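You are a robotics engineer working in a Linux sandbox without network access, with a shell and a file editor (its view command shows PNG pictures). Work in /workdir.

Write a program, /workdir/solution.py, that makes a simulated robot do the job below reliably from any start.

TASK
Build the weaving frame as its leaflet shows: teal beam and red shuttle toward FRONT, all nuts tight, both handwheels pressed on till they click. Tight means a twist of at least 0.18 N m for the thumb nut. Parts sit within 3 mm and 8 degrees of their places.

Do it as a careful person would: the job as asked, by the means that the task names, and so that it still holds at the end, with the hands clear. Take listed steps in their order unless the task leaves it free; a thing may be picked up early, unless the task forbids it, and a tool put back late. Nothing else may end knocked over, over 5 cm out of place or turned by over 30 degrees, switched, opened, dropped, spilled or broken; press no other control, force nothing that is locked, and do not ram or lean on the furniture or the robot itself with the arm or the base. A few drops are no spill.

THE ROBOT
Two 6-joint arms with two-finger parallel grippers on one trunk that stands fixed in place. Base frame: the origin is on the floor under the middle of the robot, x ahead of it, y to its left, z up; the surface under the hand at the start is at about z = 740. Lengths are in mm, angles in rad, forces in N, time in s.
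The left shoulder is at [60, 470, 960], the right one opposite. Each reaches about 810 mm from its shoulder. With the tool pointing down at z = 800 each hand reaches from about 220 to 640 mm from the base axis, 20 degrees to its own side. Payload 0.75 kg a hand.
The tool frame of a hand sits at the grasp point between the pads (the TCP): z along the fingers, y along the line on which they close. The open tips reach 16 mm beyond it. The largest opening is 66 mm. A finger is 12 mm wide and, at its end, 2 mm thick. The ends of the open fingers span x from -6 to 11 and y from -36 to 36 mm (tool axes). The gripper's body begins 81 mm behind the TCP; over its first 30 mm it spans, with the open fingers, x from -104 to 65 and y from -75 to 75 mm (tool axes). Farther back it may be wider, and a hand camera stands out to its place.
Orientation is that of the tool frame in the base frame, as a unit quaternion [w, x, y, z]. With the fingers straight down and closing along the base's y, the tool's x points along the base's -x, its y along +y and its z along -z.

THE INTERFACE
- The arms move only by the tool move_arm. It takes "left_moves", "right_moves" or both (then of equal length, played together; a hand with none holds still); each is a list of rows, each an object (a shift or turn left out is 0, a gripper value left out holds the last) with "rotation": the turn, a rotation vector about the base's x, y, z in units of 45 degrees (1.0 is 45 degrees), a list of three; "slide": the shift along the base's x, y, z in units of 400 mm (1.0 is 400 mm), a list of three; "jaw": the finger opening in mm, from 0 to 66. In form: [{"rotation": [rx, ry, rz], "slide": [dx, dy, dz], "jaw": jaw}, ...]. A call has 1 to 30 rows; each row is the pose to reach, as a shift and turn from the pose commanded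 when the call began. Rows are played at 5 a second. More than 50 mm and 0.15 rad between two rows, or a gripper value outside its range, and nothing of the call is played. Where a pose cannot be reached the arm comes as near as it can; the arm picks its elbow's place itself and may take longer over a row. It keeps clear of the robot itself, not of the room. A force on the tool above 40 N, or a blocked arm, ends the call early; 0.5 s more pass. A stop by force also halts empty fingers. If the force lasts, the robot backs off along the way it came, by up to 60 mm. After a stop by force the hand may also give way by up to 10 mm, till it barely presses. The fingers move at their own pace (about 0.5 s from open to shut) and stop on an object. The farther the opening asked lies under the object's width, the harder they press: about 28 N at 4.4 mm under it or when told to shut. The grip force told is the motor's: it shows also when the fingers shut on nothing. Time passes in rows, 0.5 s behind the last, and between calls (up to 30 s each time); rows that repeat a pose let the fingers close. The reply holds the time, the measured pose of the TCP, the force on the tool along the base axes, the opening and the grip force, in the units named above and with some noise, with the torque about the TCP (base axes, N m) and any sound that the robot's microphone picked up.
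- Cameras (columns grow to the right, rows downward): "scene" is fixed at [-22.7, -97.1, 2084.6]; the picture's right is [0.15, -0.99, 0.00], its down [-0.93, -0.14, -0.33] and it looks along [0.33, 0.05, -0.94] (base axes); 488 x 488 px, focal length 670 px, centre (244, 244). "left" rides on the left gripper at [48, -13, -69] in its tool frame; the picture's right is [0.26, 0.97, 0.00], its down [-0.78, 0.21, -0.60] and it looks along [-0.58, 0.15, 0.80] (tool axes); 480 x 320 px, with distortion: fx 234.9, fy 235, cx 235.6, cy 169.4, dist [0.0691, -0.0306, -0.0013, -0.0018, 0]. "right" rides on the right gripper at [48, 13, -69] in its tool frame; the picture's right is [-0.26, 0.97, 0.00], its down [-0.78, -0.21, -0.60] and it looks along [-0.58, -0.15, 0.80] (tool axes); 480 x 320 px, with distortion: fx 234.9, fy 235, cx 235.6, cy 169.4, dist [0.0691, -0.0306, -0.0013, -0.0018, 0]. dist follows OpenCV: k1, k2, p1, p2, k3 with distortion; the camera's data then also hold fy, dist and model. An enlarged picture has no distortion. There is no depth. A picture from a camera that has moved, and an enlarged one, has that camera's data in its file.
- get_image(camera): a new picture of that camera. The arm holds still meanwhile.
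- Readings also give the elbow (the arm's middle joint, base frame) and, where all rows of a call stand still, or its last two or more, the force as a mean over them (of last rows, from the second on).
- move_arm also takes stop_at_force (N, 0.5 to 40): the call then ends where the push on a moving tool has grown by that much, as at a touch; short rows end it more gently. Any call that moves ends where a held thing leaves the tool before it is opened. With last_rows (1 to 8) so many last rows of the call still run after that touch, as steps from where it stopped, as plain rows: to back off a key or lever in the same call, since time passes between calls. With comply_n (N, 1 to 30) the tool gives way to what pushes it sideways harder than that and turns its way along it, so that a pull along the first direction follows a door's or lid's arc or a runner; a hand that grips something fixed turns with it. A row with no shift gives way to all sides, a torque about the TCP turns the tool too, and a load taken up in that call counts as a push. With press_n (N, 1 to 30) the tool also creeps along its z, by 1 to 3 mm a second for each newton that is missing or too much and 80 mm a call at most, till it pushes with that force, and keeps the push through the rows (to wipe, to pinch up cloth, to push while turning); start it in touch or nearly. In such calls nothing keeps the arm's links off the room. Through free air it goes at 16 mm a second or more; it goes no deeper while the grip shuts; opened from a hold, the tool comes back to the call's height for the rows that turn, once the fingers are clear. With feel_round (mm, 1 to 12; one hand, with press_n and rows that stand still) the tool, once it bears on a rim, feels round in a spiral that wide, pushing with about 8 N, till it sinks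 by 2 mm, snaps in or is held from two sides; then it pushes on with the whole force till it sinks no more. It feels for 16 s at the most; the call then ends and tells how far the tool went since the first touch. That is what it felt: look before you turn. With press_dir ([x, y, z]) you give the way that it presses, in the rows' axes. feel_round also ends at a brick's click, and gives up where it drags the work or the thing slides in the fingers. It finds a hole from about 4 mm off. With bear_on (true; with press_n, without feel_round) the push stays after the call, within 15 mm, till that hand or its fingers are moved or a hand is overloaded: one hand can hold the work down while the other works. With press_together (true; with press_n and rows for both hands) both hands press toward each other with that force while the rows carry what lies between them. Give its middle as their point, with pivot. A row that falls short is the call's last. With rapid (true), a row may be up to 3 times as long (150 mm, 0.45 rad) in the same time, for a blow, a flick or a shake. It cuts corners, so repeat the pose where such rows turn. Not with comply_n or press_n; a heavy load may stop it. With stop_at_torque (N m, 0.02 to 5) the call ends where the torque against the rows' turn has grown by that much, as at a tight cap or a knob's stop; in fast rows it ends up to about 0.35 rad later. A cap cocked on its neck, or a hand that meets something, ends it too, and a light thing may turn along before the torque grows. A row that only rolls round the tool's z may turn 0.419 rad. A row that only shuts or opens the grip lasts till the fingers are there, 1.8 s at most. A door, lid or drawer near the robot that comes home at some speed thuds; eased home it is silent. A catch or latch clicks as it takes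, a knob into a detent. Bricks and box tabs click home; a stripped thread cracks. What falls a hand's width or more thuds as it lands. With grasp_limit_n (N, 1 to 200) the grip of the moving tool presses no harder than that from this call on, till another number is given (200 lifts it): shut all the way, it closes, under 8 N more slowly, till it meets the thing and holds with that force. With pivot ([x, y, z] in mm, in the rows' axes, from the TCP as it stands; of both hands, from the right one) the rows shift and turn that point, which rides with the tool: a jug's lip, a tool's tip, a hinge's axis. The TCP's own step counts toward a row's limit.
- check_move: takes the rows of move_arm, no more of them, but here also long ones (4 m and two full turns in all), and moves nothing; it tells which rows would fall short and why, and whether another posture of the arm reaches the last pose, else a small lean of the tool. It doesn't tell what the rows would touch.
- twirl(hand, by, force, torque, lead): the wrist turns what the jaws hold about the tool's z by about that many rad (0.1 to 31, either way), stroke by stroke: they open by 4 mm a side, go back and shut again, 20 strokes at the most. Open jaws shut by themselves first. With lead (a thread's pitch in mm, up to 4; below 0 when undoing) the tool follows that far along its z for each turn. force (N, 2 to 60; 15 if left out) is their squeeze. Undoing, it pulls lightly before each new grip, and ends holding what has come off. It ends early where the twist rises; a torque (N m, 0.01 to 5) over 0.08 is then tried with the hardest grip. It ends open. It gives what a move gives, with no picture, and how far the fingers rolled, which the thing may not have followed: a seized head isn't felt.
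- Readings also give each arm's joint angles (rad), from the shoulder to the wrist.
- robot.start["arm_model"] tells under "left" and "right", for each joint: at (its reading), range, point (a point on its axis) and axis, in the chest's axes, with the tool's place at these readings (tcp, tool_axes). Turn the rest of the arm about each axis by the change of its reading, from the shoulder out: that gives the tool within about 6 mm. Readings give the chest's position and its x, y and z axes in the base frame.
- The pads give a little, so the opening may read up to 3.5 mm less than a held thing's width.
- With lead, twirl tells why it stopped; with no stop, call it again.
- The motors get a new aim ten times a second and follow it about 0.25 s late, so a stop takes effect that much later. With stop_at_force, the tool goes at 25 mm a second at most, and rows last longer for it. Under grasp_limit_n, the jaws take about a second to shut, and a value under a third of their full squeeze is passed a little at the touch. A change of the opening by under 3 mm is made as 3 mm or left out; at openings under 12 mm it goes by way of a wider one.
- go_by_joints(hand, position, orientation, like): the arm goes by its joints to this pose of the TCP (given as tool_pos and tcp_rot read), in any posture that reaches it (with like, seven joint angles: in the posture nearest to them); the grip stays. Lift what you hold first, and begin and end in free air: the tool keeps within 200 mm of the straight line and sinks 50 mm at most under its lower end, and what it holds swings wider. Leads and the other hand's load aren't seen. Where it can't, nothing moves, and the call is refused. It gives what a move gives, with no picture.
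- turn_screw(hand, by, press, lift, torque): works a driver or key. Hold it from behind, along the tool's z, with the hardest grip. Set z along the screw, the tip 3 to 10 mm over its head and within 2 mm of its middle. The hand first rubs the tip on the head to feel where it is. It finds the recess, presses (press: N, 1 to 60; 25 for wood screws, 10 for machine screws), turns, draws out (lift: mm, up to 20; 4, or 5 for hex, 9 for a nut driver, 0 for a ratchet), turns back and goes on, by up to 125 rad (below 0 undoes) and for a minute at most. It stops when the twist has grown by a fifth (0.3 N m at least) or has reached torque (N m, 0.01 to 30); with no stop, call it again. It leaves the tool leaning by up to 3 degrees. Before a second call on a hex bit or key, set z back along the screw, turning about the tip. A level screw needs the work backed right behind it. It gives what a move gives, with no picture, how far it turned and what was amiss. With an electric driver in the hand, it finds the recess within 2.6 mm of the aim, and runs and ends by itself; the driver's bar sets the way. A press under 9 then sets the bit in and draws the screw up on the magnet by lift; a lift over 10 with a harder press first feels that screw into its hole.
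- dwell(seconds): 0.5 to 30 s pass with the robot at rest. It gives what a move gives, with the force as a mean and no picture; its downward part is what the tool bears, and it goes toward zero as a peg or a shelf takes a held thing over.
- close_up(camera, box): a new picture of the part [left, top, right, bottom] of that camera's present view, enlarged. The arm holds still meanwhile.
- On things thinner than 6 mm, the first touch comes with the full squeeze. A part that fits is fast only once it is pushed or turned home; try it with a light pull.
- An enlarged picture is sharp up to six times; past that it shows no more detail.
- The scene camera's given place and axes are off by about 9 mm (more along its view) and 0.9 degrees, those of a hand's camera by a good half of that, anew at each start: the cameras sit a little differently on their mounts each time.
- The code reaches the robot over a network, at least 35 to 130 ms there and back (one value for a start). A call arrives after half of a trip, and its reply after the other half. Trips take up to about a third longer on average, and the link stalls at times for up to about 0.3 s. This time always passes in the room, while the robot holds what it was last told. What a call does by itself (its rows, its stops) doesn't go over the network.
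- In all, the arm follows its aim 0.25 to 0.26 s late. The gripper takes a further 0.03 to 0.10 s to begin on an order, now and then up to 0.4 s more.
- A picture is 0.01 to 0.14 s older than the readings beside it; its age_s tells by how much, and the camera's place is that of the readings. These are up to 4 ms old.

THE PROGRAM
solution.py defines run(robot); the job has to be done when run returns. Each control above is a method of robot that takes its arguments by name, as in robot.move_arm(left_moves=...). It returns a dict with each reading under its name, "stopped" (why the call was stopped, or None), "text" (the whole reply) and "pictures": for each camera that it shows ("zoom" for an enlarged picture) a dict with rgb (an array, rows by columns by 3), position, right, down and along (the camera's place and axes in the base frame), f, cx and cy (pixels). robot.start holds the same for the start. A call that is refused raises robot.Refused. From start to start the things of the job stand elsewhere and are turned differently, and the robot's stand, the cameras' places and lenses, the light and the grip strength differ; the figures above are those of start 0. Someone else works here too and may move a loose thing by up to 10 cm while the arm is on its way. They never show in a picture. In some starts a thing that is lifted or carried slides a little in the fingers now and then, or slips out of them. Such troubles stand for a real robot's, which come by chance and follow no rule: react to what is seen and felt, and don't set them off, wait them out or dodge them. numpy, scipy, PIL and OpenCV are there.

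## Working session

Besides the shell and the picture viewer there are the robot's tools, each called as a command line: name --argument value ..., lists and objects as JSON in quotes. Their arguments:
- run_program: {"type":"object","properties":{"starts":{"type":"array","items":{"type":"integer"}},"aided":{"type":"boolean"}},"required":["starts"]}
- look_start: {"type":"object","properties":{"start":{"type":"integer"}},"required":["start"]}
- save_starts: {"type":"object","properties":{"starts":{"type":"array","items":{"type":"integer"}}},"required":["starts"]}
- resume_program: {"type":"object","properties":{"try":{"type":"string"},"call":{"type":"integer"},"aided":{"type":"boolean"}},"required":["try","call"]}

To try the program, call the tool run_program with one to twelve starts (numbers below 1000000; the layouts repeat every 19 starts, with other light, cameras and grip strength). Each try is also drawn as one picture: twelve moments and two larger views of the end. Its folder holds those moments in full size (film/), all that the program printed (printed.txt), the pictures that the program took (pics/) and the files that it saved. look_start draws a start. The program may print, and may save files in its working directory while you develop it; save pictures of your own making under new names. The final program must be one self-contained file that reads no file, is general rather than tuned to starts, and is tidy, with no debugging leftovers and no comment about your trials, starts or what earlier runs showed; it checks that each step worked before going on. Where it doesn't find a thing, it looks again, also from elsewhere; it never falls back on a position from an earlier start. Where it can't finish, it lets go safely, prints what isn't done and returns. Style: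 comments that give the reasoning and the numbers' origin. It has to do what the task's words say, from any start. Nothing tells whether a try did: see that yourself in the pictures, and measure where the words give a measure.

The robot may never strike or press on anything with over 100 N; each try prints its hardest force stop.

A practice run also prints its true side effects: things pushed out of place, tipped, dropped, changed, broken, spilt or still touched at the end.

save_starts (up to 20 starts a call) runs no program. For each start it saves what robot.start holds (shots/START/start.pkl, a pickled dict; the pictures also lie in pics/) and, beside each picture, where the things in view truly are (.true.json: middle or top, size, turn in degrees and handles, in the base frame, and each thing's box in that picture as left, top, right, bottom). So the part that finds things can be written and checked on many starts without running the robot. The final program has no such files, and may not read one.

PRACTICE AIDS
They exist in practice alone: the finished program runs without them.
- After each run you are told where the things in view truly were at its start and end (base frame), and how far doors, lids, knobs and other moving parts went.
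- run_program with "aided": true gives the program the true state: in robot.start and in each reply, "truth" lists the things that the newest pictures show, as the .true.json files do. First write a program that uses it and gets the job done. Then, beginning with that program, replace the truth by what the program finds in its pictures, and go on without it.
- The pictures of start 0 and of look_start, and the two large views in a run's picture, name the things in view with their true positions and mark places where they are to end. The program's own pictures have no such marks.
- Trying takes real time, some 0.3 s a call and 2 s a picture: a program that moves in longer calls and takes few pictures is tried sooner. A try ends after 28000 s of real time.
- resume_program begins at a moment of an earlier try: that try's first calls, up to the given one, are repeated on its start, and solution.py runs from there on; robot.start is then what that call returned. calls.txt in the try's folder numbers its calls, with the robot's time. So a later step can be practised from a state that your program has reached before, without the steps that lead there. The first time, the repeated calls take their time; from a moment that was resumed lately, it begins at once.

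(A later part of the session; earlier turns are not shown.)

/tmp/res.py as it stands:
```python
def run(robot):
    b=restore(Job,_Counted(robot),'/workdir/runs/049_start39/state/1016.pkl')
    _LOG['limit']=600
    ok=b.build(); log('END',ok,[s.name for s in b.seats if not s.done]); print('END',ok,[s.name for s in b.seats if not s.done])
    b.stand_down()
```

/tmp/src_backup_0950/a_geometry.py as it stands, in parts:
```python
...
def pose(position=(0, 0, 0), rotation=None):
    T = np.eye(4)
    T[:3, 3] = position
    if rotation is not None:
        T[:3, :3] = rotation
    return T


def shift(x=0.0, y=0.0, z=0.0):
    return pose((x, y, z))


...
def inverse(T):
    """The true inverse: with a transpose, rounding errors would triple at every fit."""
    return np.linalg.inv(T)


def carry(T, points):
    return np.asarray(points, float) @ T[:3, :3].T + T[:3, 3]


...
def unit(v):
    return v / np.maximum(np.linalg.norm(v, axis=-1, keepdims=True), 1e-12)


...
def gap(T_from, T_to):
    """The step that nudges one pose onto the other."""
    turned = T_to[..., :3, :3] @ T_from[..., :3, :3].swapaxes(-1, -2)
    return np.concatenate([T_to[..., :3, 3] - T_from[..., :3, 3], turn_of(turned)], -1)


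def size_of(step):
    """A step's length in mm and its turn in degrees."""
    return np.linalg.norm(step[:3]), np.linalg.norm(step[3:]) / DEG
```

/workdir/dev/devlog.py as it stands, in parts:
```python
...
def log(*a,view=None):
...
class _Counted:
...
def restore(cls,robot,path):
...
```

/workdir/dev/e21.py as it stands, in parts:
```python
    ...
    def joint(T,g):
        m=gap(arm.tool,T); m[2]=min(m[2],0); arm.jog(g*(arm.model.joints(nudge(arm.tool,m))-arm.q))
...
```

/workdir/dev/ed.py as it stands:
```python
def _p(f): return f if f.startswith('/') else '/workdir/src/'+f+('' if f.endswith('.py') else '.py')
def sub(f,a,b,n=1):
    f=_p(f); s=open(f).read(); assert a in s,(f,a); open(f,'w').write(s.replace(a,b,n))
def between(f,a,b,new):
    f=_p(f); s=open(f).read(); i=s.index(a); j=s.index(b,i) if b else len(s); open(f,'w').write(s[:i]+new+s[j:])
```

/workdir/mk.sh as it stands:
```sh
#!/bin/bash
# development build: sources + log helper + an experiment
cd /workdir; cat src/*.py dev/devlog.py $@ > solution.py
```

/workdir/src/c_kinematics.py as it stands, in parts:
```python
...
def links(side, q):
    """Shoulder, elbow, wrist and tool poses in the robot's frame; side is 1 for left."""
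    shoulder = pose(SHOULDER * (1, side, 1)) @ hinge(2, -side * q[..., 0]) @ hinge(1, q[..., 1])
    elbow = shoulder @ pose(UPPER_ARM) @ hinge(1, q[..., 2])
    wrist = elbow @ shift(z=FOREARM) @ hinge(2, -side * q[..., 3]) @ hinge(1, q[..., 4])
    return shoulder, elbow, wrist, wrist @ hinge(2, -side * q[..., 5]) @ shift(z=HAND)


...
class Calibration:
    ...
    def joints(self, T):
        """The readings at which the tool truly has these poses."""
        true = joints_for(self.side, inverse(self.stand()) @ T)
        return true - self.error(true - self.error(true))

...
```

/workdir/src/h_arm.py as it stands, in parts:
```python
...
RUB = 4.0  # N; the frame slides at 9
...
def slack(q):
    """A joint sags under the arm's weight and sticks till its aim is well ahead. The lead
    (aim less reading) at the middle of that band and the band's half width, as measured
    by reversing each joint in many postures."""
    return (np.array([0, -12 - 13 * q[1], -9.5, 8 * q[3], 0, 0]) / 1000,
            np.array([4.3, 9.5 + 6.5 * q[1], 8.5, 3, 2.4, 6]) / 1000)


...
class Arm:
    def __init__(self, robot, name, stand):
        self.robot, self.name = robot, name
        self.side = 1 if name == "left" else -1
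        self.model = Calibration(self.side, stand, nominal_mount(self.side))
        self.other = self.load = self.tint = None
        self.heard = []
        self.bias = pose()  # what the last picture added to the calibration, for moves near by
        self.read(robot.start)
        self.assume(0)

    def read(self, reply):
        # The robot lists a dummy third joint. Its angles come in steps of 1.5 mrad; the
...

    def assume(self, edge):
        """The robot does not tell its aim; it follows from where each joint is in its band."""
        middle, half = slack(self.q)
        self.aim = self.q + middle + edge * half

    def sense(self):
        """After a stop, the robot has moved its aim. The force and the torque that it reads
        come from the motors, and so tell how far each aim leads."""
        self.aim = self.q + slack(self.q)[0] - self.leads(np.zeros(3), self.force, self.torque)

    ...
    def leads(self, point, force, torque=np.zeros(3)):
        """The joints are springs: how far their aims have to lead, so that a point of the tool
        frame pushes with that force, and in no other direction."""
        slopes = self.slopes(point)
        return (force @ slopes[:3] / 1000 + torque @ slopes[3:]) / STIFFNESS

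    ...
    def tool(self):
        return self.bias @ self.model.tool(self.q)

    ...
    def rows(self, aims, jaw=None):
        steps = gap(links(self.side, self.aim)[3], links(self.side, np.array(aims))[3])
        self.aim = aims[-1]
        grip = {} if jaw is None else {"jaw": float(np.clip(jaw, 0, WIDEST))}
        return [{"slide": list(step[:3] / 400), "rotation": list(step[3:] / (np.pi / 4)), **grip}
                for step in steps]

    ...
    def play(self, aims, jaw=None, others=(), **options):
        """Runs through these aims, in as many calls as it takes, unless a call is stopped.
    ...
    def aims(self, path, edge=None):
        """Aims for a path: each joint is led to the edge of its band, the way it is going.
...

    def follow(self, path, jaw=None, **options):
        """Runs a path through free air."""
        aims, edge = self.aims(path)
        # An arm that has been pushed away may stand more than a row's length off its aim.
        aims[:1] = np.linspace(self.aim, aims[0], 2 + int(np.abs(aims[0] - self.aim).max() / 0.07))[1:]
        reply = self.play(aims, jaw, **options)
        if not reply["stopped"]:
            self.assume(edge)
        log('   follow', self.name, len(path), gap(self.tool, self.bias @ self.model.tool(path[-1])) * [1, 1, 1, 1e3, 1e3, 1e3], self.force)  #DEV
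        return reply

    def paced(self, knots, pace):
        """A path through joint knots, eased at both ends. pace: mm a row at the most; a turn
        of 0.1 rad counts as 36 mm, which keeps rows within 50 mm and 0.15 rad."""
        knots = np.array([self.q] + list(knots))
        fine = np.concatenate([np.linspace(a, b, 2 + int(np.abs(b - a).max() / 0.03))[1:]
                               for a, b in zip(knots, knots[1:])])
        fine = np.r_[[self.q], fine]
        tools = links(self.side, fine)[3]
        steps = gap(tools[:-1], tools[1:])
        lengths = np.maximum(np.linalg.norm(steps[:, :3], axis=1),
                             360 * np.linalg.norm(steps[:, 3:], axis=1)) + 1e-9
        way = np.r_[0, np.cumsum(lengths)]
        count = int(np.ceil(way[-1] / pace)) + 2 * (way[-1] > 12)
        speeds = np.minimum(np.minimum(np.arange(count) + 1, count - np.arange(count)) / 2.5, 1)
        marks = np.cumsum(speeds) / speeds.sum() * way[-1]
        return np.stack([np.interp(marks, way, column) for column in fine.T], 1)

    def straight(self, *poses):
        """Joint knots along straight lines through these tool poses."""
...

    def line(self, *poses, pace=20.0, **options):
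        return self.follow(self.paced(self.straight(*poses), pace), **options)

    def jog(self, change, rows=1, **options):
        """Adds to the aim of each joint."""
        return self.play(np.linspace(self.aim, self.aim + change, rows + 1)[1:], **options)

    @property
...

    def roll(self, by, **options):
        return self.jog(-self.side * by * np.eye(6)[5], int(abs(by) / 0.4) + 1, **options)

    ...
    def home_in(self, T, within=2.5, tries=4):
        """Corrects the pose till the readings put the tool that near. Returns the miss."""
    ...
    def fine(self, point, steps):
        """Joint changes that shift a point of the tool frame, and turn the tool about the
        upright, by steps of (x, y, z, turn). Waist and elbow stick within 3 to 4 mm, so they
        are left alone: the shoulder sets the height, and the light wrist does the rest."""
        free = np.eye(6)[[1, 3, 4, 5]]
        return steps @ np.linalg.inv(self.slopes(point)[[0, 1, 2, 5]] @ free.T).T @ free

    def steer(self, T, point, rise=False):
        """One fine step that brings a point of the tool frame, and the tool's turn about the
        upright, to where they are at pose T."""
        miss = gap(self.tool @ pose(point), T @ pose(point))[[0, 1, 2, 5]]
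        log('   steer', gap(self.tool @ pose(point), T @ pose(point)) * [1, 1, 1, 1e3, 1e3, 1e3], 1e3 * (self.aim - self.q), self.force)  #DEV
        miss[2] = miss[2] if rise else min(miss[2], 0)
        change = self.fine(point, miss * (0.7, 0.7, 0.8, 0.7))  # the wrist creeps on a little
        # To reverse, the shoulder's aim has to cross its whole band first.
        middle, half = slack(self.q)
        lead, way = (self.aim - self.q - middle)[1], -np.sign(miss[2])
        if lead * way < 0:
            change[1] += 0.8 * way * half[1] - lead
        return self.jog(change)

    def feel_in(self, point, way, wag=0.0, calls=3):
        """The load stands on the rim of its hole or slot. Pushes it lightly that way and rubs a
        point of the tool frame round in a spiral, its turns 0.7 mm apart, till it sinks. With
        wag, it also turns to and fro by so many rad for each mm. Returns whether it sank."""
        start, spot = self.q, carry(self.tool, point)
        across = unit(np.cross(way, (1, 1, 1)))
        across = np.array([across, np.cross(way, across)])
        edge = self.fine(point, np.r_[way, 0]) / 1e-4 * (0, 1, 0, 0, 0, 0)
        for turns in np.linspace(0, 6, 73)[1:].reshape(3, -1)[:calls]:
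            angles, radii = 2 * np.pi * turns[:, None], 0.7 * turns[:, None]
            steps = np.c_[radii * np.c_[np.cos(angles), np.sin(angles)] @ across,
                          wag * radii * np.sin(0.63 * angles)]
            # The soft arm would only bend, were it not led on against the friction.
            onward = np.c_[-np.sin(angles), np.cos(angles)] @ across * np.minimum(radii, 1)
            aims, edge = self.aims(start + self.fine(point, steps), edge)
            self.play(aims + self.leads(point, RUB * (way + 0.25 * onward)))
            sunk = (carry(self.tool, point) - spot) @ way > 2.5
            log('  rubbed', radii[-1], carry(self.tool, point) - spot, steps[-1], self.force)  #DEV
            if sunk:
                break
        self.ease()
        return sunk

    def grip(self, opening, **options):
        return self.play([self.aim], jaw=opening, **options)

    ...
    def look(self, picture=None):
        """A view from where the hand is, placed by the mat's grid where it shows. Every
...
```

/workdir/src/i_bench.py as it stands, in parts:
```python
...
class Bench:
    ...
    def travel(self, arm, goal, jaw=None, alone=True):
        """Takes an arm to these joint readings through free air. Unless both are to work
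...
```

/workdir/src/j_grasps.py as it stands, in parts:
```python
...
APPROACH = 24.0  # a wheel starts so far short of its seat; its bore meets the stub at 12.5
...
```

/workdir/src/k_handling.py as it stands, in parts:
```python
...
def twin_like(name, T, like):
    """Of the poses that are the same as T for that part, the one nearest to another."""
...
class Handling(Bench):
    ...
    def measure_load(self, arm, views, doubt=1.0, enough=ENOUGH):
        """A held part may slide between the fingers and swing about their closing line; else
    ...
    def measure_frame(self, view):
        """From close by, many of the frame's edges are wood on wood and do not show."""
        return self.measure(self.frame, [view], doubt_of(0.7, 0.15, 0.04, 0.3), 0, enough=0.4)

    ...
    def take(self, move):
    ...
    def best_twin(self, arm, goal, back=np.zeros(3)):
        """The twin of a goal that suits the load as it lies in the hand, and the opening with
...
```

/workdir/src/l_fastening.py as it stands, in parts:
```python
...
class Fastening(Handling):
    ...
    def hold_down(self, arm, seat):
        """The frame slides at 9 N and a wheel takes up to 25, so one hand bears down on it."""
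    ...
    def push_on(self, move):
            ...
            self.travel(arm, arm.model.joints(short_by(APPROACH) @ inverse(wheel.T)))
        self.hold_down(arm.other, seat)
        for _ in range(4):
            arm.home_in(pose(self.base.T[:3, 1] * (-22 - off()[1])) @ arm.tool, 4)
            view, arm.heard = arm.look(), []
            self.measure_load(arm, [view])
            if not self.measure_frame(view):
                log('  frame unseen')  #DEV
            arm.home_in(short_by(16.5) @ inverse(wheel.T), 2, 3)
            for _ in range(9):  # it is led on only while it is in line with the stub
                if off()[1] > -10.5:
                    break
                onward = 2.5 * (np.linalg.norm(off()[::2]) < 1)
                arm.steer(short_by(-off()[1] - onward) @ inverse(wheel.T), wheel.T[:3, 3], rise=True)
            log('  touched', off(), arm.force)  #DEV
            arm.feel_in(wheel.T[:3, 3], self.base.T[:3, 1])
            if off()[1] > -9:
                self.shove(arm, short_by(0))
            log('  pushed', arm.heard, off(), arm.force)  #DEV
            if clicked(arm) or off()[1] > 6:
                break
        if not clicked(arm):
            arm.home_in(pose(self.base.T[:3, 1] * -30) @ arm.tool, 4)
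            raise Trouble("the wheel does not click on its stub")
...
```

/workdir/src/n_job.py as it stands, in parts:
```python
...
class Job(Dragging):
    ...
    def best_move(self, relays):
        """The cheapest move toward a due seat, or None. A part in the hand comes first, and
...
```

```bash
cd /workdir/dev; cat > /tmp/x.py <<'E'
from ed import *
sub('h_arm','''        self.assume(0)

    def read''','''        self.aim = self.q + slack(self.q)[0]  # the robot does not tell it, so it is reckoned

    def read''')
between('h_arm','    def assume(self','    def sense(self','')
between('h_arm','    def follow(self','    def paced','''    def follow(self, path, jaw=None):
        """Runs a path through free air."""
        (aims, edge), start = self.aims(path), self.q
        # An arm that has been pushed away may stand more than a row's length off its aim.
        aims[:1] = np.linspace(self.aim, aims[0], 2 + int(np.abs(aims[0] - self.aim).max() / 0.07))[1:]
        reply = self.play(aims, jaw)
        # Near full stretch, the controller falls behind its rows.
        if not reply["stopped"] and size_of(gap(*links(self.side, np.array([self.q, path[-1]]))[3]))[0] > 5:
            log('   lagging', gap(self.tool, self.bias @ self.model.tool(path[-1])) * [1, 1, 1, 1e3, 1e3, 1e3], self.q)  #DEV
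            reply = self.play([self.aim] * 5)
        if not reply["stopped"] and np.linalg.norm(self.force * (1, 1, 2)) < 16:
            # A joint that has come along freely is at its band's edge; that corrects the reckoning.
            middle, half = slack(self.q)
            self.aim = np.where(np.abs(self.q - start) > 0.006, self.q + middle + edge * half, self.aim)
        log('   follow', self.name, len(path), gap(self.tool, self.bias @ self.model.tool(path[-1])) * [1, 1, 1, 1e3, 1e3, 1e3], self.force)  #DEV
        return reply

''')
sub('h_arm','''    def line(self, *poses, pace=20.0, **options):
        return self.follow(self.paced(self.straight(*poses), pace), **options)

    def jog(self, change, rows=1, **options):
        """Adds to the aim of each joint."""
        return self.play(np.linspace(self.aim, self.aim + change, rows + 1)[1:], **options)
''','''    def line(self, *poses, pace=20.0):
        return self.follow(self.paced(self.straight(*poses), pace))

    def jog(self, change, rows=1):
        """Adds to the aim of each joint."""
        return self.play(np.linspace(self.aim, self.aim + change, rows + 1)[1:])
''')
sub('h_arm','''    def roll(self, by, **options):
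        return self.jog(-self.side * by * np.eye(6)[5], int(abs(by) / 0.4) + 1, **options)''','''    def roll(self, by):
        return self.jog(-self.side * by * np.eye(6)[5], int(abs(by) / 0.4) + 1)''')
sub('h_arm','''    def grip(self, opening, **options):
        return self.play([self.aim], jaw=opening, **options)''','''    def grip(self, opening):
        return self.play([self.aim], jaw=opening)''')
between('h_arm','        start, spot = self.q, carry','            sunk =','''        start, spot, (middle, half) = self.q, carry(self.tool, point), slack(self.q)
        across = unit(np.cross(way, (1, 1, 1)))
        across = np.array([across, np.cross(way, across)])
        for turns in np.linspace(0, 6, 73)[1:].reshape(3, -1, 1)[:calls]:
            angles, radii = 2 * np.pi * turns, 0.7 * turns
            steps = np.c_[radii * np.c_[np.cos(angles), np.sin(angles)] @ across,
                          wag * radii * np.sin(0.63 * angles)]
            onward = np.c_[-np.sin(angles), np.cos(angles)] @ across
            edges = np.clip(self.fine(point, np.c_[radii * onward + 0.6 * way, 0 * radii]) / 0.0006, -1, 1)
            # The soft arm would only bend, were it not led on against the load's friction.
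            forces = RUB * (way + 0.25 * np.minimum(radii, 1) * onward)
            self.play(start + self.fine(point, steps) + middle + edges * half + self.leads(point, forces))
''')
sub('l_fastening','''            arm.home_in(short_by(16.5) @ inverse(wheel.T), 2, 3)
            for _ in range(9):  # it is led on only while it is in line with the stub
                if off()[1] > -10.5:
                    break
                onward = 2.5 * (np.linalg.norm(off()[::2]) < 1)
                arm.steer(short_by(-off()[1] - onward) @ inverse(wheel.T), wheel.T[:3, 3], rise=True)
''','''            arm.home_in(short_by(16.5) @ inverse(wheel.T), 2, 2)
            for _ in range(9):
                if off()[1] > -10.5:
                    break
                # It is led on only while in line; the shoulder cannot do better than 1.5 mm.
                onward, level = 2.5 * (np.hypot(off()[0], off()[2] / 2) < 1), off()[2] * (abs(off()[2]) < 1.5)
                arm.steer(shift(z=level) @ short_by(-off()[1] - onward) @ inverse(wheel.T),
                          wheel.T[:3, 3], rise=True)
''')
sub('h_arm','''        if lead * way < 0:
''','''        if lead * way < 0 and abs(miss[2]) > 0.1:
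''')
sub('l_fastening',"            arm.feel_in(wheel.T[:3, 3], self.base.T[:3, 1])","            arm.feel_in(wheel.T[:3, 3], self.base.T[:3, 1])")
E
PYTHONPATH=. python /tmp/x.py; cd ..; grep -n "assume(" src/*.py; cat > dev/e42.py <<'E'
def run(robot):
    b=restore(Job,_Counted(robot),'/workdir/runs/049_start39/state/1016.pkl'); _LOG['limit']=2400
    move=b.best_move(False); arm,wheel,seat=move.arm,move.part,move.seat
    b.take(move)
    goal, opening = b.best_twin(arm, b.base.T @ seat.T, -APPROACH * b.base.T[:3, 1])
    err=np.zeros(3)
    def short_by(d): return twin_like("wheel", b.base.T @ shift(y=-d) @ pose(err) @ seat.T, goal)
    def off(): return (inverse(b.base.T @ pose(err) @ seat.T) @ wheel.world)[:3, 3]
    b.travel(arm, arm.model.joints(short_by(APPROACH) @ inverse(wheel.T)))
    b.hold_down(arm.other, seat)
    view=arm.look(); b.measure_load(arm,[view]); b.measure_frame(view)
    for e in [(0,0),(1.5,0),(0,1.5),(-1.5,0),(0,-1.5),(2,2),(-2,2),(-2,-2),(2,-2),(0,0)]:
        err[[0,2]]=e
        arm.home_in(pose(b.base.T[:3, 1] * (-22 - off()[1])) @ arm.tool, 4)
        arm.home_in(short_by(16.5) @ inverse(wheel.T), 2, 2)
        for _ in range(9):
            if off()[1] > -10.5: break
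            onward, level = 2.5 * (np.hypot(off()[0], off()[2] / 2) < 1), off()[2] * (abs(off()[2]) < 1.5)
            arm.steer(shift(z=level) @ short_by(-off()[1] - onward) @ inverse(wheel.T), wheel.T[:3, 3], rise=True)
        log('  touched', e, off(), arm.force)
        ok=arm.feel_in(wheel.T[:3, 3], b.base.T[:3, 1])
        log('  RESULT',e,ok,off()+err,arm.heard)
E
./mk.sh dev/e42.py
```

```text
(no output)
```

resume_program --try "049_start39" --call 1016

```text
start 39: the program ran to its end; ended at 1686 s after 126 calls; force stops 0; side effects: sl side0 is still touched; sl wheel0 is still touched; picture: runs/055_start39/film.png
truly, at the start (base frame, mm): frame base middle [534.0, -102.0, 790.0], turned 5.0 degrees; frame side middle [520.0, 75.0, 771.0], turned -91.0 degrees; frame side middle [520.0, 137.0, 771.0], turned -89.0 degrees; teal cloth beam middle [507.0, -332.0, 771.0], turned 0.0 degrees; cream warp beam middle [573.0, -332.0, 771.0], turned 0.0 degrees; bearing cap middle [380.0, 290.0, 754.0], turned 29.0 degrees; bearing cap middle [510.0, 196.0, 760.0], turned -24.0 degrees; bearing cap middle [585.0, 289.0, 751.0], turned 166.0 degrees; bearing cap middle [648.0, 196.0, 755.0], turned 75.0 degrees; heddle middle [628.0, -325.0, 796.0], turned -90.0 degrees; shed stick middle [452.0, -325.0, 773.0], turned -90.0 degrees; red stick shuttle middle [405.0, -325.0, 773.0], turned -90.0 degrees; handwheel middle [346.0, -230.0, 772.0], turned -161.0 degrees; handwheel middle [346.0, -300.0, 772.0], turned -161.0 degrees; thumb nut middle [355.0, 190.0, 757.0], turned -90.0 degrees; thumb nut middle [355.0, 128.0, 757.0], turned -90.0 degrees
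truly, at the end (base frame, mm): frame base middle [406.0, -91.0, 790.0], turned -17.0 degrees; frame side middle [339.0, -71.0, 787.0], turned 163.0 degrees; frame side middle [474.0, -111.0, 787.0], turned 163.0 degrees; teal cloth beam middle [393.0, -156.0, 797.0], turned 98.0 degrees; cream warp beam middle [433.0, -30.0, 796.0], turned 69.0 degrees; bearing cap middle [316.0, -147.0, 813.0], turned 163.0 degrees; bearing cap middle [498.0, -35.0, 813.0], turned -14.0 degrees; bearing cap middle [450.0, -188.0, 813.0], turned 163.0 degrees; heddle middle [627.0, -324.0, 796.0], turned -90.0 degrees; shed stick middle [451.0, -325.0, 773.0], turned -90.0 degrees; red stick shuttle middle [404.0, -325.0, 773.0], turned -90.0 degrees; handwheel middle [478.0, -180.0, 795.0], turned 80.0 degrees; thumb nut middle [445.0, -202.0, 830.0], turned -169.0 degrees; thumb nut middle [312.0, -161.0, 830.0], turned 156.0 degrees; thumb nut middle [501.0, -21.0, 830.0], turned 85.0 degrees; blue project board middle [479.0, -80.0, 756.0], turned -90.0 degrees
```

```bash
cd /workdir; grep -v "steer\|follow\|measure\|look" runs/055_start39/log.txt | sed -e 's/  */ /g' | cut -c1-150 | head -70
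```

```text
[1019 1505s 11] odd 0.0
[1024 1509s 15] reached [-0.49 0.99 1.42]
[1025 1510s 18] gripped 38.0 39.8
[1030 1523s 41] lagging [ 1.89 -0.76 4.98 -3.84 -5.29 -3.52] [1.09 0.83 0.91 0.11 1.13 2.26]
[1033 1529s 53] holding [ 0.58 -1.94 20. ] [ 1.33 0.69 -6.93 -1.76 -2.06 -1.3 ]
[1041 1534s 82] touched (0, 0) [-0.18 -8.17 -0.74] [-3.82 -1.01 0.6 ]
[1042 1540s 113] rubbed [1.4] [-4.87 2.7 -0.04] [ 0.26 0.84 -1.09 0. ] [-3.79 -4.02 6.1 ]
[1043 1541s 120] RESULT (0, 0) True [ 1.17 -2.91 -0.29] []
[1052 1549s 162] touched (1.5, 0) [-0.68 -9.66 -1.58] [-1.26 -2.57 2.8 ]
[1053 1554s 191] rubbed [1.4] [-4.47 1.87 0.53] [ 0.26 0.84 -1.09 0. ] [-2.72 -5.34 8.3 ]
[1054 1555s 197] RESULT (1.5, 0) True [ 1.01 -4.57 -1.03] []
[1062 1562s 238] touched (0, 1.5) [-0.45 -9.88 -1.42] [ 0.9 -0.02 -2.2 ]
[1063 1568s 268] rubbed [1.4] [-6.77 3.97 -1.02] [ 0.26 0.84 -1.09 0. ] [-3.8 -4.52 6.8 ]
[1064 1569s 274] RESULT (0, 1.5) True [ 1.36 -2.22 -1.02] []
[1071 1575s 307] touched (-1.5, 0) [ 0.13 -10.26 0.41] [ 1.2 -0.03 -0. ]
[1072 1580s 342] rubbed [1.4] [-5.33 4.58 -1.21] [ 0.26 0.84 -1.09 0. ] [-2.87 -3.24 5.8 ]
[1073 1582s 349] RESULT (-1.5, 0) True [ 1.41 -4.08 -0.86] []
[1082 1590s 388] touched (0, -1.5) [-0.09 -9.16 0.69] [-2.01 -0.35 0.6 ]
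[1083 1595s 420] rubbed [1.4] [-4.5 3.01 0. ] [ 0.26 0.84 -1.09 0. ] [-3.03 -5.74 6.9 ]
[1084 1596s 426] RESULT (0, -1.5) True [ 1.51 -3.89 -0.82] []
[1095 1606s 474] touched (2, 2) [ -0.49 -11.37 1.09] [ 2.47 -1.36 1.2 ]
[1096 1611s 504] rubbed [1.4] [-0.38 0.16 -0.81] [ 0.26 0.84 -1.09 0. ] [ 3.47 -1.48 1.7 ]
[1097 1617s 535] rubbed [2.8] [-5.88 2.21 -3.68] [ 0.51 1.67 -2.19 -0. ] [-3.2 -4.33 3.8 ]
[1098 1618s 542] RESULT (2, 2) True [ 1.8 -4.79 -0.77] []
[1109 1628s 594] touched (-2, 2) [ -1.03 -10.84 -0.36] [ 0.06 -1.6 0.1 ]
[1110 1633s 624] rubbed [1.4] [-0.16 0.72 -2.64] [ 0.26 0.84 -1.09 0. ] [ 3.57 -1.39 2.1 ]
[1111 1638s 660] rubbed [2.8] [-4.71 6.14 -2.46] [ 0.51 1.67 -2.19 -0. ] [-1.34 -1.67 5. ]
[1112 1640s 667] RESULT (-2, 2) True [ 1.11 -4.45 -0.91] []
[1118 1645s 697] touched (-2, -2) [ 0.23 -10.47 2.56] [ 3.41 0.42 -1.7 ]
[1119 1651s 726] rubbed [1.4] [-0.35 0.43 -1. ] [ 0.26 0.84 -1.09 0. ] [ 2.57 -1.16 1.6 ]
[1120 1656s 755] rubbed [2.8] [-6.96 5.69 -1.6 ] [ 0.51 1.67 -2.19 -0. ] [-2.16 -2.85 7. ]
[1121 1657s 761] RESULT (-2, -2) True [ 1.35 -2.02 -1.04] []
[1128 1664s 792] touched (2, -2) [ -0.1 -10.11 -0.42] [-1.73 -1.16 1.3 ]
[1129 1669s 819] rubbed [1.4] [-2.89 0.61 1.19] [ 0.26 0.84 -1.09 0. ] [-3.02 -5.14 6.5 ]
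[1130 1670s 824] RESULT (2, -2) True [ 1.67 -6.93 -1.3 ] []
[1140 1679s 863] touched (0, 0) [-0.06 -8.73 -1.09] [-3.13 -1.43 0.8 ]
[1141 1684s 889] rubbed [1.4] [-4.63 3.49 -0.01] [ 0.26 0.84 -1.09 0. ] [-4.91 -4.79 7.6 ]
[1142 1686s 893] RESULT (0, 0) True [ 1.9 -3.22 -1.09] []
```

```bash
cd /workdir; sed -n 95,292p src/d_edges.py
```

```text
            slope = rays[chosen] @ (T[:3, :3] @ solid.normals.T)
            slope[slope == 0] = 1e-12
            cross = (solid.offsets - solid.normals @ start) / slope
            entries = np.where(slope < 0, cross, -1e9)
            entry = entries.max(1)
            leave = np.where(slope > 0, cross, 1e9).min(1)
            hit = (entry > 1) & (entry < leave) & (entry < depth[chosen])
            rows = chosen[hit]
            depth[rows], which[rows], material[rows] = entry[hit], k, solid.material
            normal[rows] = solid.normals[entries[hit].argmax(1)] @ T[:3, :3].T
    return depth, which, material, normal


def outline(view, shape, T, spacing):
    """Points on the creases and silhouettes that face the camera, with the direction
    across each in the picture, and the edge that each lies on."""
    sight = (view.T[:3, 3] - T[:3, 3]) @ T[:3, :3] - shape.ends.mean(1)
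    facing = (np.einsum("eki,ei->ek", shape.sides, sight) > 0).sum(1)
    edges = np.flatnonzero((facing == 1) | ((facing == 2) & ~shape.round))
    ends = carry(T, shape.ends[edges])
    ahead = view.depth(ends).min(1) > 5
    edges, ends = edges[ahead], ends[ahead]
    along = np.diff(view.project(ends), axis=1)[:, 0]
    # Marks are spread evenly over all edges in a row, so that short facets get their share.
    bounds = np.r_[0, np.cumsum(np.minimum(np.linalg.norm(along, axis=1), 600))]
    marks = np.arange(spacing / 2, bounds[-1], spacing)
    k = np.searchsorted(bounds, marks) - 1
    share = ((marks - bounds[k]) / (bounds[k + 1] - bounds[k]))[:, None]
    points = ends[k, 0] * (1 - share) + ends[k, 1] * share
    return points, unit(along[k])[:, ::-1] * (1, -1), edges[k]


class Marks:
    """Points on lines of known shape, each with the places across its line where the
    picture shows such a line (found, in px) and how much they look like it (likeness)."""

    STEP = 0.5  # px between the samples of a profile

    def _peaks(self, signal, span):
        """Keeps the signal's maxima that lie within the span, to a fraction of a step."""
        places = (np.arange(signal.shape[1]) - signal.shape[1] // 2) * self.STEP
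        before, after = np.roll(signal, 1, 1), np.roll(signal, -1, 1)
        peak = (signal >= before) & (signal > after) & (np.abs(places) < span[:, None])
        peak[:, [0, -1]] = False
        bend = np.minimum(before - 2 * signal + after, -1e-6)
        self.found = places + np.clip((before - after) / bend / 2, -0.5, 0.5) * self.STEP
        self.likeness = self.likeness * peak

    def pull(self):
        """Pixels that each point moves across its edge per mm of shift in the room."""
        view = self.view
        lean = ((view.project(self.points) - view.centre) * self.across).sum(1) / view.f
        return (np.c_[self.across, -lean] * self.scale[:, None]) @ view.T[:3, :3].T

    def jacobian(self, pivot):
        pull = self.pull()
        return np.c_[pull, np.cross(self.points - pivot, pull)]

    def nearest(self, predicted, blur):
        """For each point the best edge near its predicted offset: offset and weight."""
        weight = self.likeness / (1 + ((self.found - predicted[:, None]) / blur) ** 2) ** 2
        best = weight.argmax(1)[:, None]
        return (np.take_along_axis(v, best, 1)[:, 0] for v in (self.found, weight))


class Edges(Marks):
    """The visible edge points of one thing in one view, and how well each place across
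    them looks like the expected edge."""

    def __init__(self, view, stage, thing, reach, spacing=4.0):
        own = [t for t, _ in stage].index(thing)
        self.view, self.T = view, stage[own][1]
        points, across, edge = outline(view, thing.shape, self.T, spacing)
        pixels = view.project(points)
        inside = view.holds(pixels, 4)
        points, across, pixels, edge = (v[inside] for v in (points, across, pixels, edge))
        depth, n = view.depth(points), len(points)
        # One ray tells whether the edge is hidden, and one to either side what it divides.
        rays = view.rays(np.r_[pixels - 1.5 * across, pixels + 1.5 * across, pixels])
        met, which, material, normal = cast(stage, view.T[:3, 3], rays)
        spots, normal = (rays * met[:, None]).reshape(3, n, 3), normal.reshape(3, n, 3)[:2]
        hidden = met[2 * n:] < depth - 0.6
        met, which, material = (v.reshape(3, n)[:2] for v in (met, which, material))
        crowded = ((which != own) & (met < depth - 3 - 8 * depth / view.f)).any(0)
        bent = (normal[0] * normal[1]).sum(1) < 0.7
        stepped = np.abs(((spots[1] - spots[0]) * normal).sum(2)).min(0) > 1.5
        keep = (~hidden & ~crowded & (which == own).any(0)
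                & ((material[0] != material[1]) | bent | stepped))
        self.points, self.across, self.edge = points[keep], across[keep], edge[keep]
        self.material, self.up = material[:, keep], normal[:, keep, 2]
        self.count = len(self.points)
        if self.count:
            self.scale = view.f / depth[keep]  # px per mm
            self._profile(pixels[keep], reach)

    def _profile(self, pixels, reach):
        """reach: how far to look, in mm."""
        span = np.clip(reach * self.scale, 2.5, 24)
        half = int(span.max() / self.STEP) + 1
        line = np.arange(-half - 5, half + 6) * self.STEP
        middle = pixels[:, None] + self.across[:, None] * line[None, :, None]
        along = (self.across[:, ::-1] * (1, -1))[:, None]
        rgb = sum(self.view.colours(middle + along * s) for s in (-1, 0, 1)) / 3
        slope = np.linalg.norm(rgb[:, 7:-3] - rgb[:, 3:-7], axis=2)
        level = (rgb[:, 7:-3] + rgb[:, 3:-7]).mean(2) / 2
        strength = slope / (level + 30)
        tone = chroma(rgb)
        change = np.linalg.norm(np.diff(CHROMAS[self.material], axis=0)[0], axis=1)
        misfit = 0
        for material, found in zip(self.material, (tone[:, :-10], tone[:, 10:])):
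            # Sheen and deep shade make a colour paler.
            pure = CHROMAS[material][:, None]
            share = np.clip((found * pure).sum(2) / (pure ** 2).sum(2), 0.6, 1.1)
            off = np.linalg.norm(found - share[..., None] * pure, axis=2)
            misfit = misfit + (off / (TONE_SPREAD[material] + 0.12 * change)[:, None]) ** 2
        # Light falls from above, so an upward face is brighter than an upright one.
        bright = BRIGHTNESS[self.material] + 0.5 * np.clip(self.up, 0, 1)
        rise = np.where((self.material == UNKNOWN).any(0), 0, bright[1] - bright[0])
        found_rise = np.log((rgb[:, 9:-1].mean(2) + LOG_FLOOR) / (rgb[:, 1:-9].mean(2) + LOG_FLOOR))
        wrong_way = np.maximum(-found_rise * np.sign(rise)[:, None], 0)
        misfit = misfit + (wrong_way * np.abs(rise)[:, None] / 0.06) ** 2
        self.likeness = strength ** 2 / (strength ** 2 + 0.15 ** 2) / (1 + misfit / 4) ** 2
        self._peaks(slope, span)
        # Edges between like surfaces often fail to show, and count less.
        self.expect = np.clip(change / 0.6 + np.abs(rise), 0.15, 1.0)
        self.expect[(self.material == MATERIALS.index("mirror")).any(0)] *= 0.6


def settle(rows, prior_step, prior_doubt, reach, step=None):
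    """The step that brings marks onto what the pictures show, and its covariance.
    rows: (marks, jacobian) pairs. Far edges are let go as the estimate firms up."""
    prior = np.linalg.inv(prior_doubt)
    step = np.zeros(len(prior)) if step is None else step
    for share in (0.5, 0.35, 0.25, 0.15, 0.1):
        information, push = prior.copy(), prior @ prior_step
        for marks, slopes in rows:
            blur = np.maximum(share * reach * marks.scale, 0.6)
            found, weight = marks.nearest(slopes @ step, blur[:, None])
            # Neighbouring points share their errors, so each counts as 0.7 px and 0.3 mm.
            weight = weight * marks.expect / (0.7 ** 2 + (0.3 * marks.scale) ** 2)
            information += (slopes.T * weight) @ slopes
            push += slopes.T @ (weight * found)
        step = np.linalg.solve(information, push)
    return step, np.linalg.inv(information)


def agreement(rows, step):
    """About the share of the expected edges that the pictures show; less where only few
    are expected. Holes, the label and a cap's tongue tell which way round a part lies, and
    count extra."""
    seen, expected = np.zeros((2, 1 + len(TELLTALES)))
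    for marks, slopes in rows:
        _, weight = marks.nearest(slopes @ step, np.maximum(0.6 * marks.scale, 1.3)[:, None])
        counts = marks.expect * np.array([np.ones(marks.count)] + [
            (marks.material == material).any(0) for material in TELLTALES])
        seen += counts @ np.minimum(weight / 0.4, 1)
        expected += counts.sum(1)
    extra = (seen[1:] - expected[1:] / 2) / (expected[1:] + 3)
    return seen[0] / (expected[0] + 5) + 0.25 * extra.sum()


def sweep(rows, steps, blur):
    """Tries all these steps and returns the one that lays most marks on likely edges."""
    score = np.zeros(len(steps))
    for marks, slopes in rows:
        some = np.arange(0, marks.count, 1 + marks.count // 150)
        width = max(blur * np.median(marks.scale) / marks.STEP, 1.5)
        spread = cv2.dilate(marks.likeness[some].astype(np.float32), np.ones((1, int(width) | 1)))
        spread = np.pad(cv2.GaussianBlur(spread, (4 * int(width) + 1, 1), width / 2), ((0, 0), (1, 1)))
        places = np.rint(slopes[some] @ steps.T / marks.STEP).astype(int) + spread.shape[1] // 2
        hits = np.take_along_axis(spread, np.clip(places, 0, spread.shape[1] - 1), 1)
        score += marks.expect[some] @ hits * marks.count / len(some)
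    return steps[score.argmax()]


def fit(group, views, things, spread, reaches, poses=None, search=None, start=None):
    """Shifts and turns a group of things, as one, onto their edges in the views.

    start, spread: the first thing's pose beforehand and its covariance. poses: where to begin.
    search: steps to try out first. Returns the new poses, their covariance and the agreement."""
    poses = [thing.world for thing in group] if poses is None else poses
    start = poses[0] if start is None else start
    others = [[(t, T) for t, T in view.stage(things) if t not in group] for view in views]
    for round_, reach in enumerate(reaches):
        rows = []
        for view, rest in zip(views, others):
            stage = rest + list(zip(group, poses))
            for thing in group:
                edges = Edges(view, stage, thing, reach, 3.0 if reach < 3 else 5.0)
                if edges.count:
                    rows.append((edges, edges.jacobian(poses[0][:3, 3])))
        step = None
        if search is not None and round_ == 0:
            step, reach = sweep(rows, search, 1.5), 3.0
        step, doubt = settle(rows, gap(poses[0], start), spread, reach, step)
        motion = nudge(poses[0], step) @ inverse(poses[0])
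        poses = [motion @ T for T in poses]
    return poses, doubt, agreement(rows, step)
```

```bash
cd /workdir; sed -n 1,94p src/d_edges.py; cat dev/core.py dev/t60.py | head -60
```

```text
# ======================================================================================
# Measuring in pictures: the edges that the shapes predict are looked for across
# themselves, and poses are shifted until both agree. Poses are in the mat's frame.
# ======================================================================================

UNKNOWN = -1
LOG_FLOOR = 12.0  # keeps the grain of dark pixels out of their logarithm


def chroma(rgb):
    """Two colour coordinates that shading leaves nearly unchanged."""
    v = np.log(rgb + LOG_FLOOR)
    return v @ np.array([[1, -1.5], [0, 3], [-1, -1.5]], v.dtype)


CHROMAS = chroma(PALETTE)
# How far a material's chroma may stray; the last entry is for an unknown background.
TONE_SPREAD = np.array([{"hole": 0.5, "mirror": 0.5, "brass": 0.25, "red": 0.35, "teal": 0.3,
                         "label": 0.25}.get(m, 0.16) for m in MATERIALS] + [9.0])
BRIGHTNESS = np.log(PALETTE.mean(1) + LOG_FLOOR)
TELLTALES = [MATERIALS.index(m) for m in ("hole", "label", "tongue")]


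def bluish(rgb):
    """The mat is the only blue thing about."""
    v = cv2.GaussianBlur(rgb, (0, 0), 0.8) + 4
    return (v[..., 2] > 1.12 * v[..., 0]) & (v[..., 2] > 1.04 * v[..., 1]) & (v[..., 2] > 30)


class View:
    """An undistorted picture, the camera's pose, and what rode with the robot then."""

    def __init__(self, picture, T, tint=None):
        raw = picture["rgb"].astype(np.float32)
        self.f, self.T = picture["f"], T
        self.centre = np.array([picture["cx"], picture["cy"]]) - 0.5
        self.size = np.array(raw.shape[1::-1])
        self.blue = bluish(raw)
        self.tint = np.ones(3) if tint is None else tint
        if self.blue.mean() > 0.04:
            gain = PALETTE[0] / np.median(raw[self.blue], 0)
            self.tint = gain / gain.mean()
        self.rgb = raw * self.tint.astype(np.float32)
        self.riders = []  # the hands and their loads at that moment, as (thing, pose)

    def project(self, points):
        c = (points - self.T[:3, 3]) @ self.T[:3, :3]
        return c[..., :2] / np.maximum(c[..., 2:], 1.0) * self.f + self.centre

    def depth(self, points):
        return (points - self.T[:3, 3]) @ self.T[:3, 2]

    def rays(self, pixels):
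        """Rays whose length counts depth along the camera's axis."""
        return np.c_[(pixels - self.centre) / self.f, np.ones(len(pixels))] @ self.T[:3, :3].T

    def holds(self, pixels, margin):
        return ((pixels >= margin) & (pixels <= self.size - 1 - margin)).all(-1)

    def colours(self, pixels, image=None):
        grid = pixels.reshape(len(pixels), -1, 2).astype(np.float32)
        image = self.rgb if image is None else image
        values = cv2.remap(image, grid, None, cv2.INTER_LINEAR, None, cv2.BORDER_REPLICATE)
        return values.reshape(pixels.shape[:-1] + image.shape[2:])

    def stage(self, things):
        """All that this picture may show, as (thing, pose) pairs."""
        taken = [thing for thing, _ in self.riders]
        return self.riders + [(t, t.T) for t in things if t.holder is None and t not in taken]


def cast(stage, origin, rays):
    """What each ray meets first: depth, place in the stage, material and surface normal."""
    depth = np.full(len(rays), 1e5)
    which, material = np.full((2, len(rays)), UNKNOWN)
    normal = np.zeros((len(rays), 3))
    ways = unit(rays)

    def meets(towards, radius, subset):
        far = np.linalg.norm(towards)
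        return far <= radius or ways[subset] @ towards > np.sqrt(far ** 2 - radius ** 2)

    everyone = np.arange(len(rays))
    for k, (thing, T) in enumerate(stage):
        shape = thing.shape
        near = everyone[meets(carry(T, shape.middle) - origin, shape.radius, everyone)].ravel()
        if not len(near):
            continue
        start = (origin - T[:3, 3]) @ T[:3, :3]
        for solid, centre, radius in zip(shape.solids, carry(T, shape.centres), shape.radii):
            chosen = near[meets(centre - origin, radius, near)].ravel()
            if not len(chosen):
                continue
import sys,os,pickle,time,json,glob
sys.path.insert(0,'/workdir/dev')
for f in sorted(glob.glob('/workdir/src/*.py')): exec(compile(open(f).read(),f,'exec'))
np.set_printoptions(suppress=True,linewidth=200)
def log(*a,view=None): print(*[round(float(x),2) if isinstance(x,(float,np.floating)) else np.round(x,2) if isinstance(x,np.ndarray) else x for x in a])
from show import sheet
campose=camera_pose; VERBOSE=False
def load_view(path):
    d=pickle.load(open(path,'rb')); d['rgb']=cv2.imdecode(d['rgb'],1) if d['rgb'].ndim<3 else d['rgb']; v=View(dict(rgb=d['rgb'],f=d['f'],cx=d['centre'][0]+.5,cy=d['centre'][1]+.5),d['T'],d['tint'])
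    v.riders=[(Thing(n,fingers_shape(w) if n=='fingers' else BODY if n=='body' else SHAPES[n],T),T) for n,T,w in d['riders']]; v.things=[Thing(n,SHAPES[n],T) for n,T in d.get('things',[])]; return v
def overlay(view,things,sc=2,only=None,gain=1):
    im=cv2.resize(np.clip(view.rgb*gain,0,255).astype(np.uint8),None,fx=sc,fy=sc,interpolation=cv2.INTER_CUBIC)
    st=view.stage(things)
    for t,_ in st:
        if only and t.name not in only or t.name in('table','body'): continue
        e=Edges(view,st,t,1.5,spacing=4./sc)
        if not e.count: continue
        off,w=e.nearest(np.zeros(e.count),1.3)
        for (u,v),ww in zip(view.project(e.points),w):
            cv2.circle(im,(int(round(((u+.5)*sc-.5)*16)),int(round(((v+.5)*sc-.5)*16))),12,(0,255,0) if ww>.25 else (255,0,255),-1,cv2.LINE_AA,4)
    return im
from off import *
import off
def full(path):
    b=load_full(path,Job); d=pickle.load(open(path,'rb'))
    for p,s in zip(b.parts,d['parts']):
        for k,v in s.items():
            if k not in('holder','seat'): setattr(p,k,v)
    for s,f in zip(b.seats,d['done']): s.done=f
    for s,f in zip(b.seats,d['tried']): s.tried=f
    b.surveyed=True
    for a in b.arms: a.opening=38 if a.load else 66
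    return b
if __name__=='__main__':
  for run,c in (('47',973),('48',1001),('56',1266)):
    b=full(f'/workdir/runs/049_start{run}/state/{c}.pkl')
    m=b.best_move(False); arm=m.arm; wheel=m.part; seat=m.seat
    goal,op=b.best_twin(arm,b.base.T@seat.T)
    place=twin_like('wheel',b.base.T@shift(y=-24)@seat.T,goal); T=place@inverse(wheel.T)
    q=arm.model.joints(T); H=b.heights()
    print(run,b.base.T[:3,3],yaw_of(b.base.T)/DEG,'q',q,'spare',arm.spare(q),arm.reaches(goal@inverse(wheel.T)),'room',H.room(T[None],arm.outline()),H.room(T[None],BODY_SKIN),arm.q, T[:3,3])
```

```bash
cd /workdir; wc -l src/*.py; cat mk.sh; cat dev/res.sh; cat dev/devlog.py; ls runs | tail -30
```

```text
    82 src/a_geometry.py
    97 src/b_solids.py
    99 src/b_things.py
   124 src/c_kinematics.py
   292 src/d_edges.py
   228 src/e_locate.py
    96 src/f_room.py
   182 src/g_search.py
   329 src/h_arm.py
   196 src/i_bench.py
   263 src/j_grasps.py
   415 src/k_handling.py
   208 src/l_fastening.py
   279 src/m_dragging.py
   249 src/n_job.py
  3139 total
#!/bin/bash
# development build: sources + log helper + an experiment
cd /workdir; cat src/*.py dev/devlog.py $@ > solution.py
#!/bin/bash
# res.sh run call : build a resume of that checkpoint
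d=$(ls -d /workdir/runs/$1* | head -1)
cat > /tmp/res.py <<E
def run(robot):
    b=restore(Job,_Counted(robot),'$d/state/$2.pkl')
    $3
    ok=b.build(); log('END',ok,[s.name for s in b.seats if not s.done]); print('END',ok,[s.name for s in b.seats if not s.done])
    b.stand_down()
E
/workdir/mk.sh /tmp/res.py; echo $(basename $d) $2
import pickle as _pk, time as _tm, os as _os
np.set_printoptions(suppress=True,linewidth=200)
_LOGF=open('log.txt','w'); _T0=_tm.time(); _LOG=dict(n=0,calls=0,clock=0.,last=None)
def log(*a,view=None):
    if view is not None:
        _LOG['n']+=1; view.number=_LOG['n']; a=(f'#{view.number}',)+a
        _os.makedirs('views',exist_ok=True)
        b=_LOG.get('bench')
        _pk.dump(dict(rgb=cv2.imencode('.png',np.clip(np.rint(view.rgb/view.tint),0,255).astype(np.uint8))[1],tint=view.tint,f=view.f,centre=view.centre,T=view.T,
          things=[(t.name,t.T) for t in b.things if t.holder is None] if b else [],
          riders=[(t.name,T,2*t.shape.solids[1].corners[0,1] if t.name=='fingers' else None) for t,T in view.riders]),open(f'views/{view.number:03d}.pkl','wb'))
    print(f'[{_LOG["calls"]} {_LOG["clock"]:.0f}s {_tm.time()-_T0:.0f}]',*[round(float(x),2) if isinstance(x,(float,np.floating)) else np.round(x,2) if isinstance(x,np.ndarray) else x for x in a],flush=True,file=_LOGF)
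class _Counted:
    def __init__(s,r): s.r=r; s.start=r.start; s.Refused=r.Refused
    def __getattr__(s,k):
        def f(**kw):
            if _tm.time()-_T0>_LOG.get('limit',7000): log('OUT OF TIME'); raise RuntimeError('dev time limit')
            rep=getattr(s.r,k)(**kw); _LOG['calls']+=1; _LOG['clock']=rep.get('clock',_LOG['clock']); _LOG['last']=rep
            odd=[l for l in rep['text'].splitlines() if l.strip() and 'joints allow' not in l and 'stops so far' not in l and not l.startswith(('left_','right_','chest','clock'))]
            if k not in('close_up','check_move') and (rep.get('stopped') or odd): log('   >>',repr(rep.get('stopped')),' | '.join(odd)[:400])
            return rep
        return f
def checkpoint(b):
    _os.makedirs('state',exist_ok=True)
    d=dict(calls=_LOG['calls'],parts=[{k:(v.name if k=='holder' and v else b.seats.index(v) if k=='seat' and v else v) for k,v in p.__dict__.items() if k!='shape'} for p in b.parts],
      arms=[dict(model=a.model.__dict__,aim=a.aim,bias=a.bias,tint=a.tint,q=a.q) for a in b.arms],
      done=[s.done for s in b.seats],tried=[s.tried for s in b.seats],
      extra={k:v for k,v in b.__dict__.items() if isinstance(v,(np.ndarray,int,float))})
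    _pk.dump(d,open(f'state/{_LOG["calls"]}.pkl','wb')); log('CHECKPOINT',_LOG['calls'])
def restore(cls,robot,path):
    d=_pk.load(open(path,'rb')); robot.start['pictures']={'scene':None}
    g=globals(); old=g['find_mat']; g['find_mat']=lambda *a:pose((480,0,749)); b=cls(robot); g['find_mat']=old
    for a,s in zip(b.arms,d['arms']):
        a.model.__dict__.update(s['model']); a.aim,a.bias,a.tint,a.q=s['aim'],s['bias'],s['tint'],s['q']
        if a.aim.shape!=(6,): a.assume(0)
    for p,s in zip(b.parts,d['parts']):
        p.__dict__.update(s)
        if p.T is not None: p.T=pose(p.T[:3,3],Rotation.from_matrix(p.T[:3,:3]).as_matrix())
        if p.holder: p.holder=[a for a in b.arms if a.name==p.holder][0]; p.holder.load=p
        if p.seat is not None: p.seat=b.seats[p.seat]; p.seat.part=p
    for s,f in zip(b.seats,d.get('done',[s.part is not None for s in b.seats])): s.done=f
    for s,f in zip(b.seats,d.get('tried',[])): s.tried=f
    g['_T0']=_tm.time()
    b.surveyed=True; b.__dict__.update(d['extra']); _LOG['calls']=d['calls']; _LOG['bench']=b
    return b
037_start8
038_start8
039_start8
040_start8
041_start8
042_start8
043_start8
044_start8
045_start8
046_start8
047_start8
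048_start8
049_start38
049_start39
049_start40
049_start41
049_start42
049_start43
049_start45
049_start47
049_start48
049_start51
049_start53
049_start56
050_start39
051_start39
052_start39
053_start39
054_start39
055_start39
```

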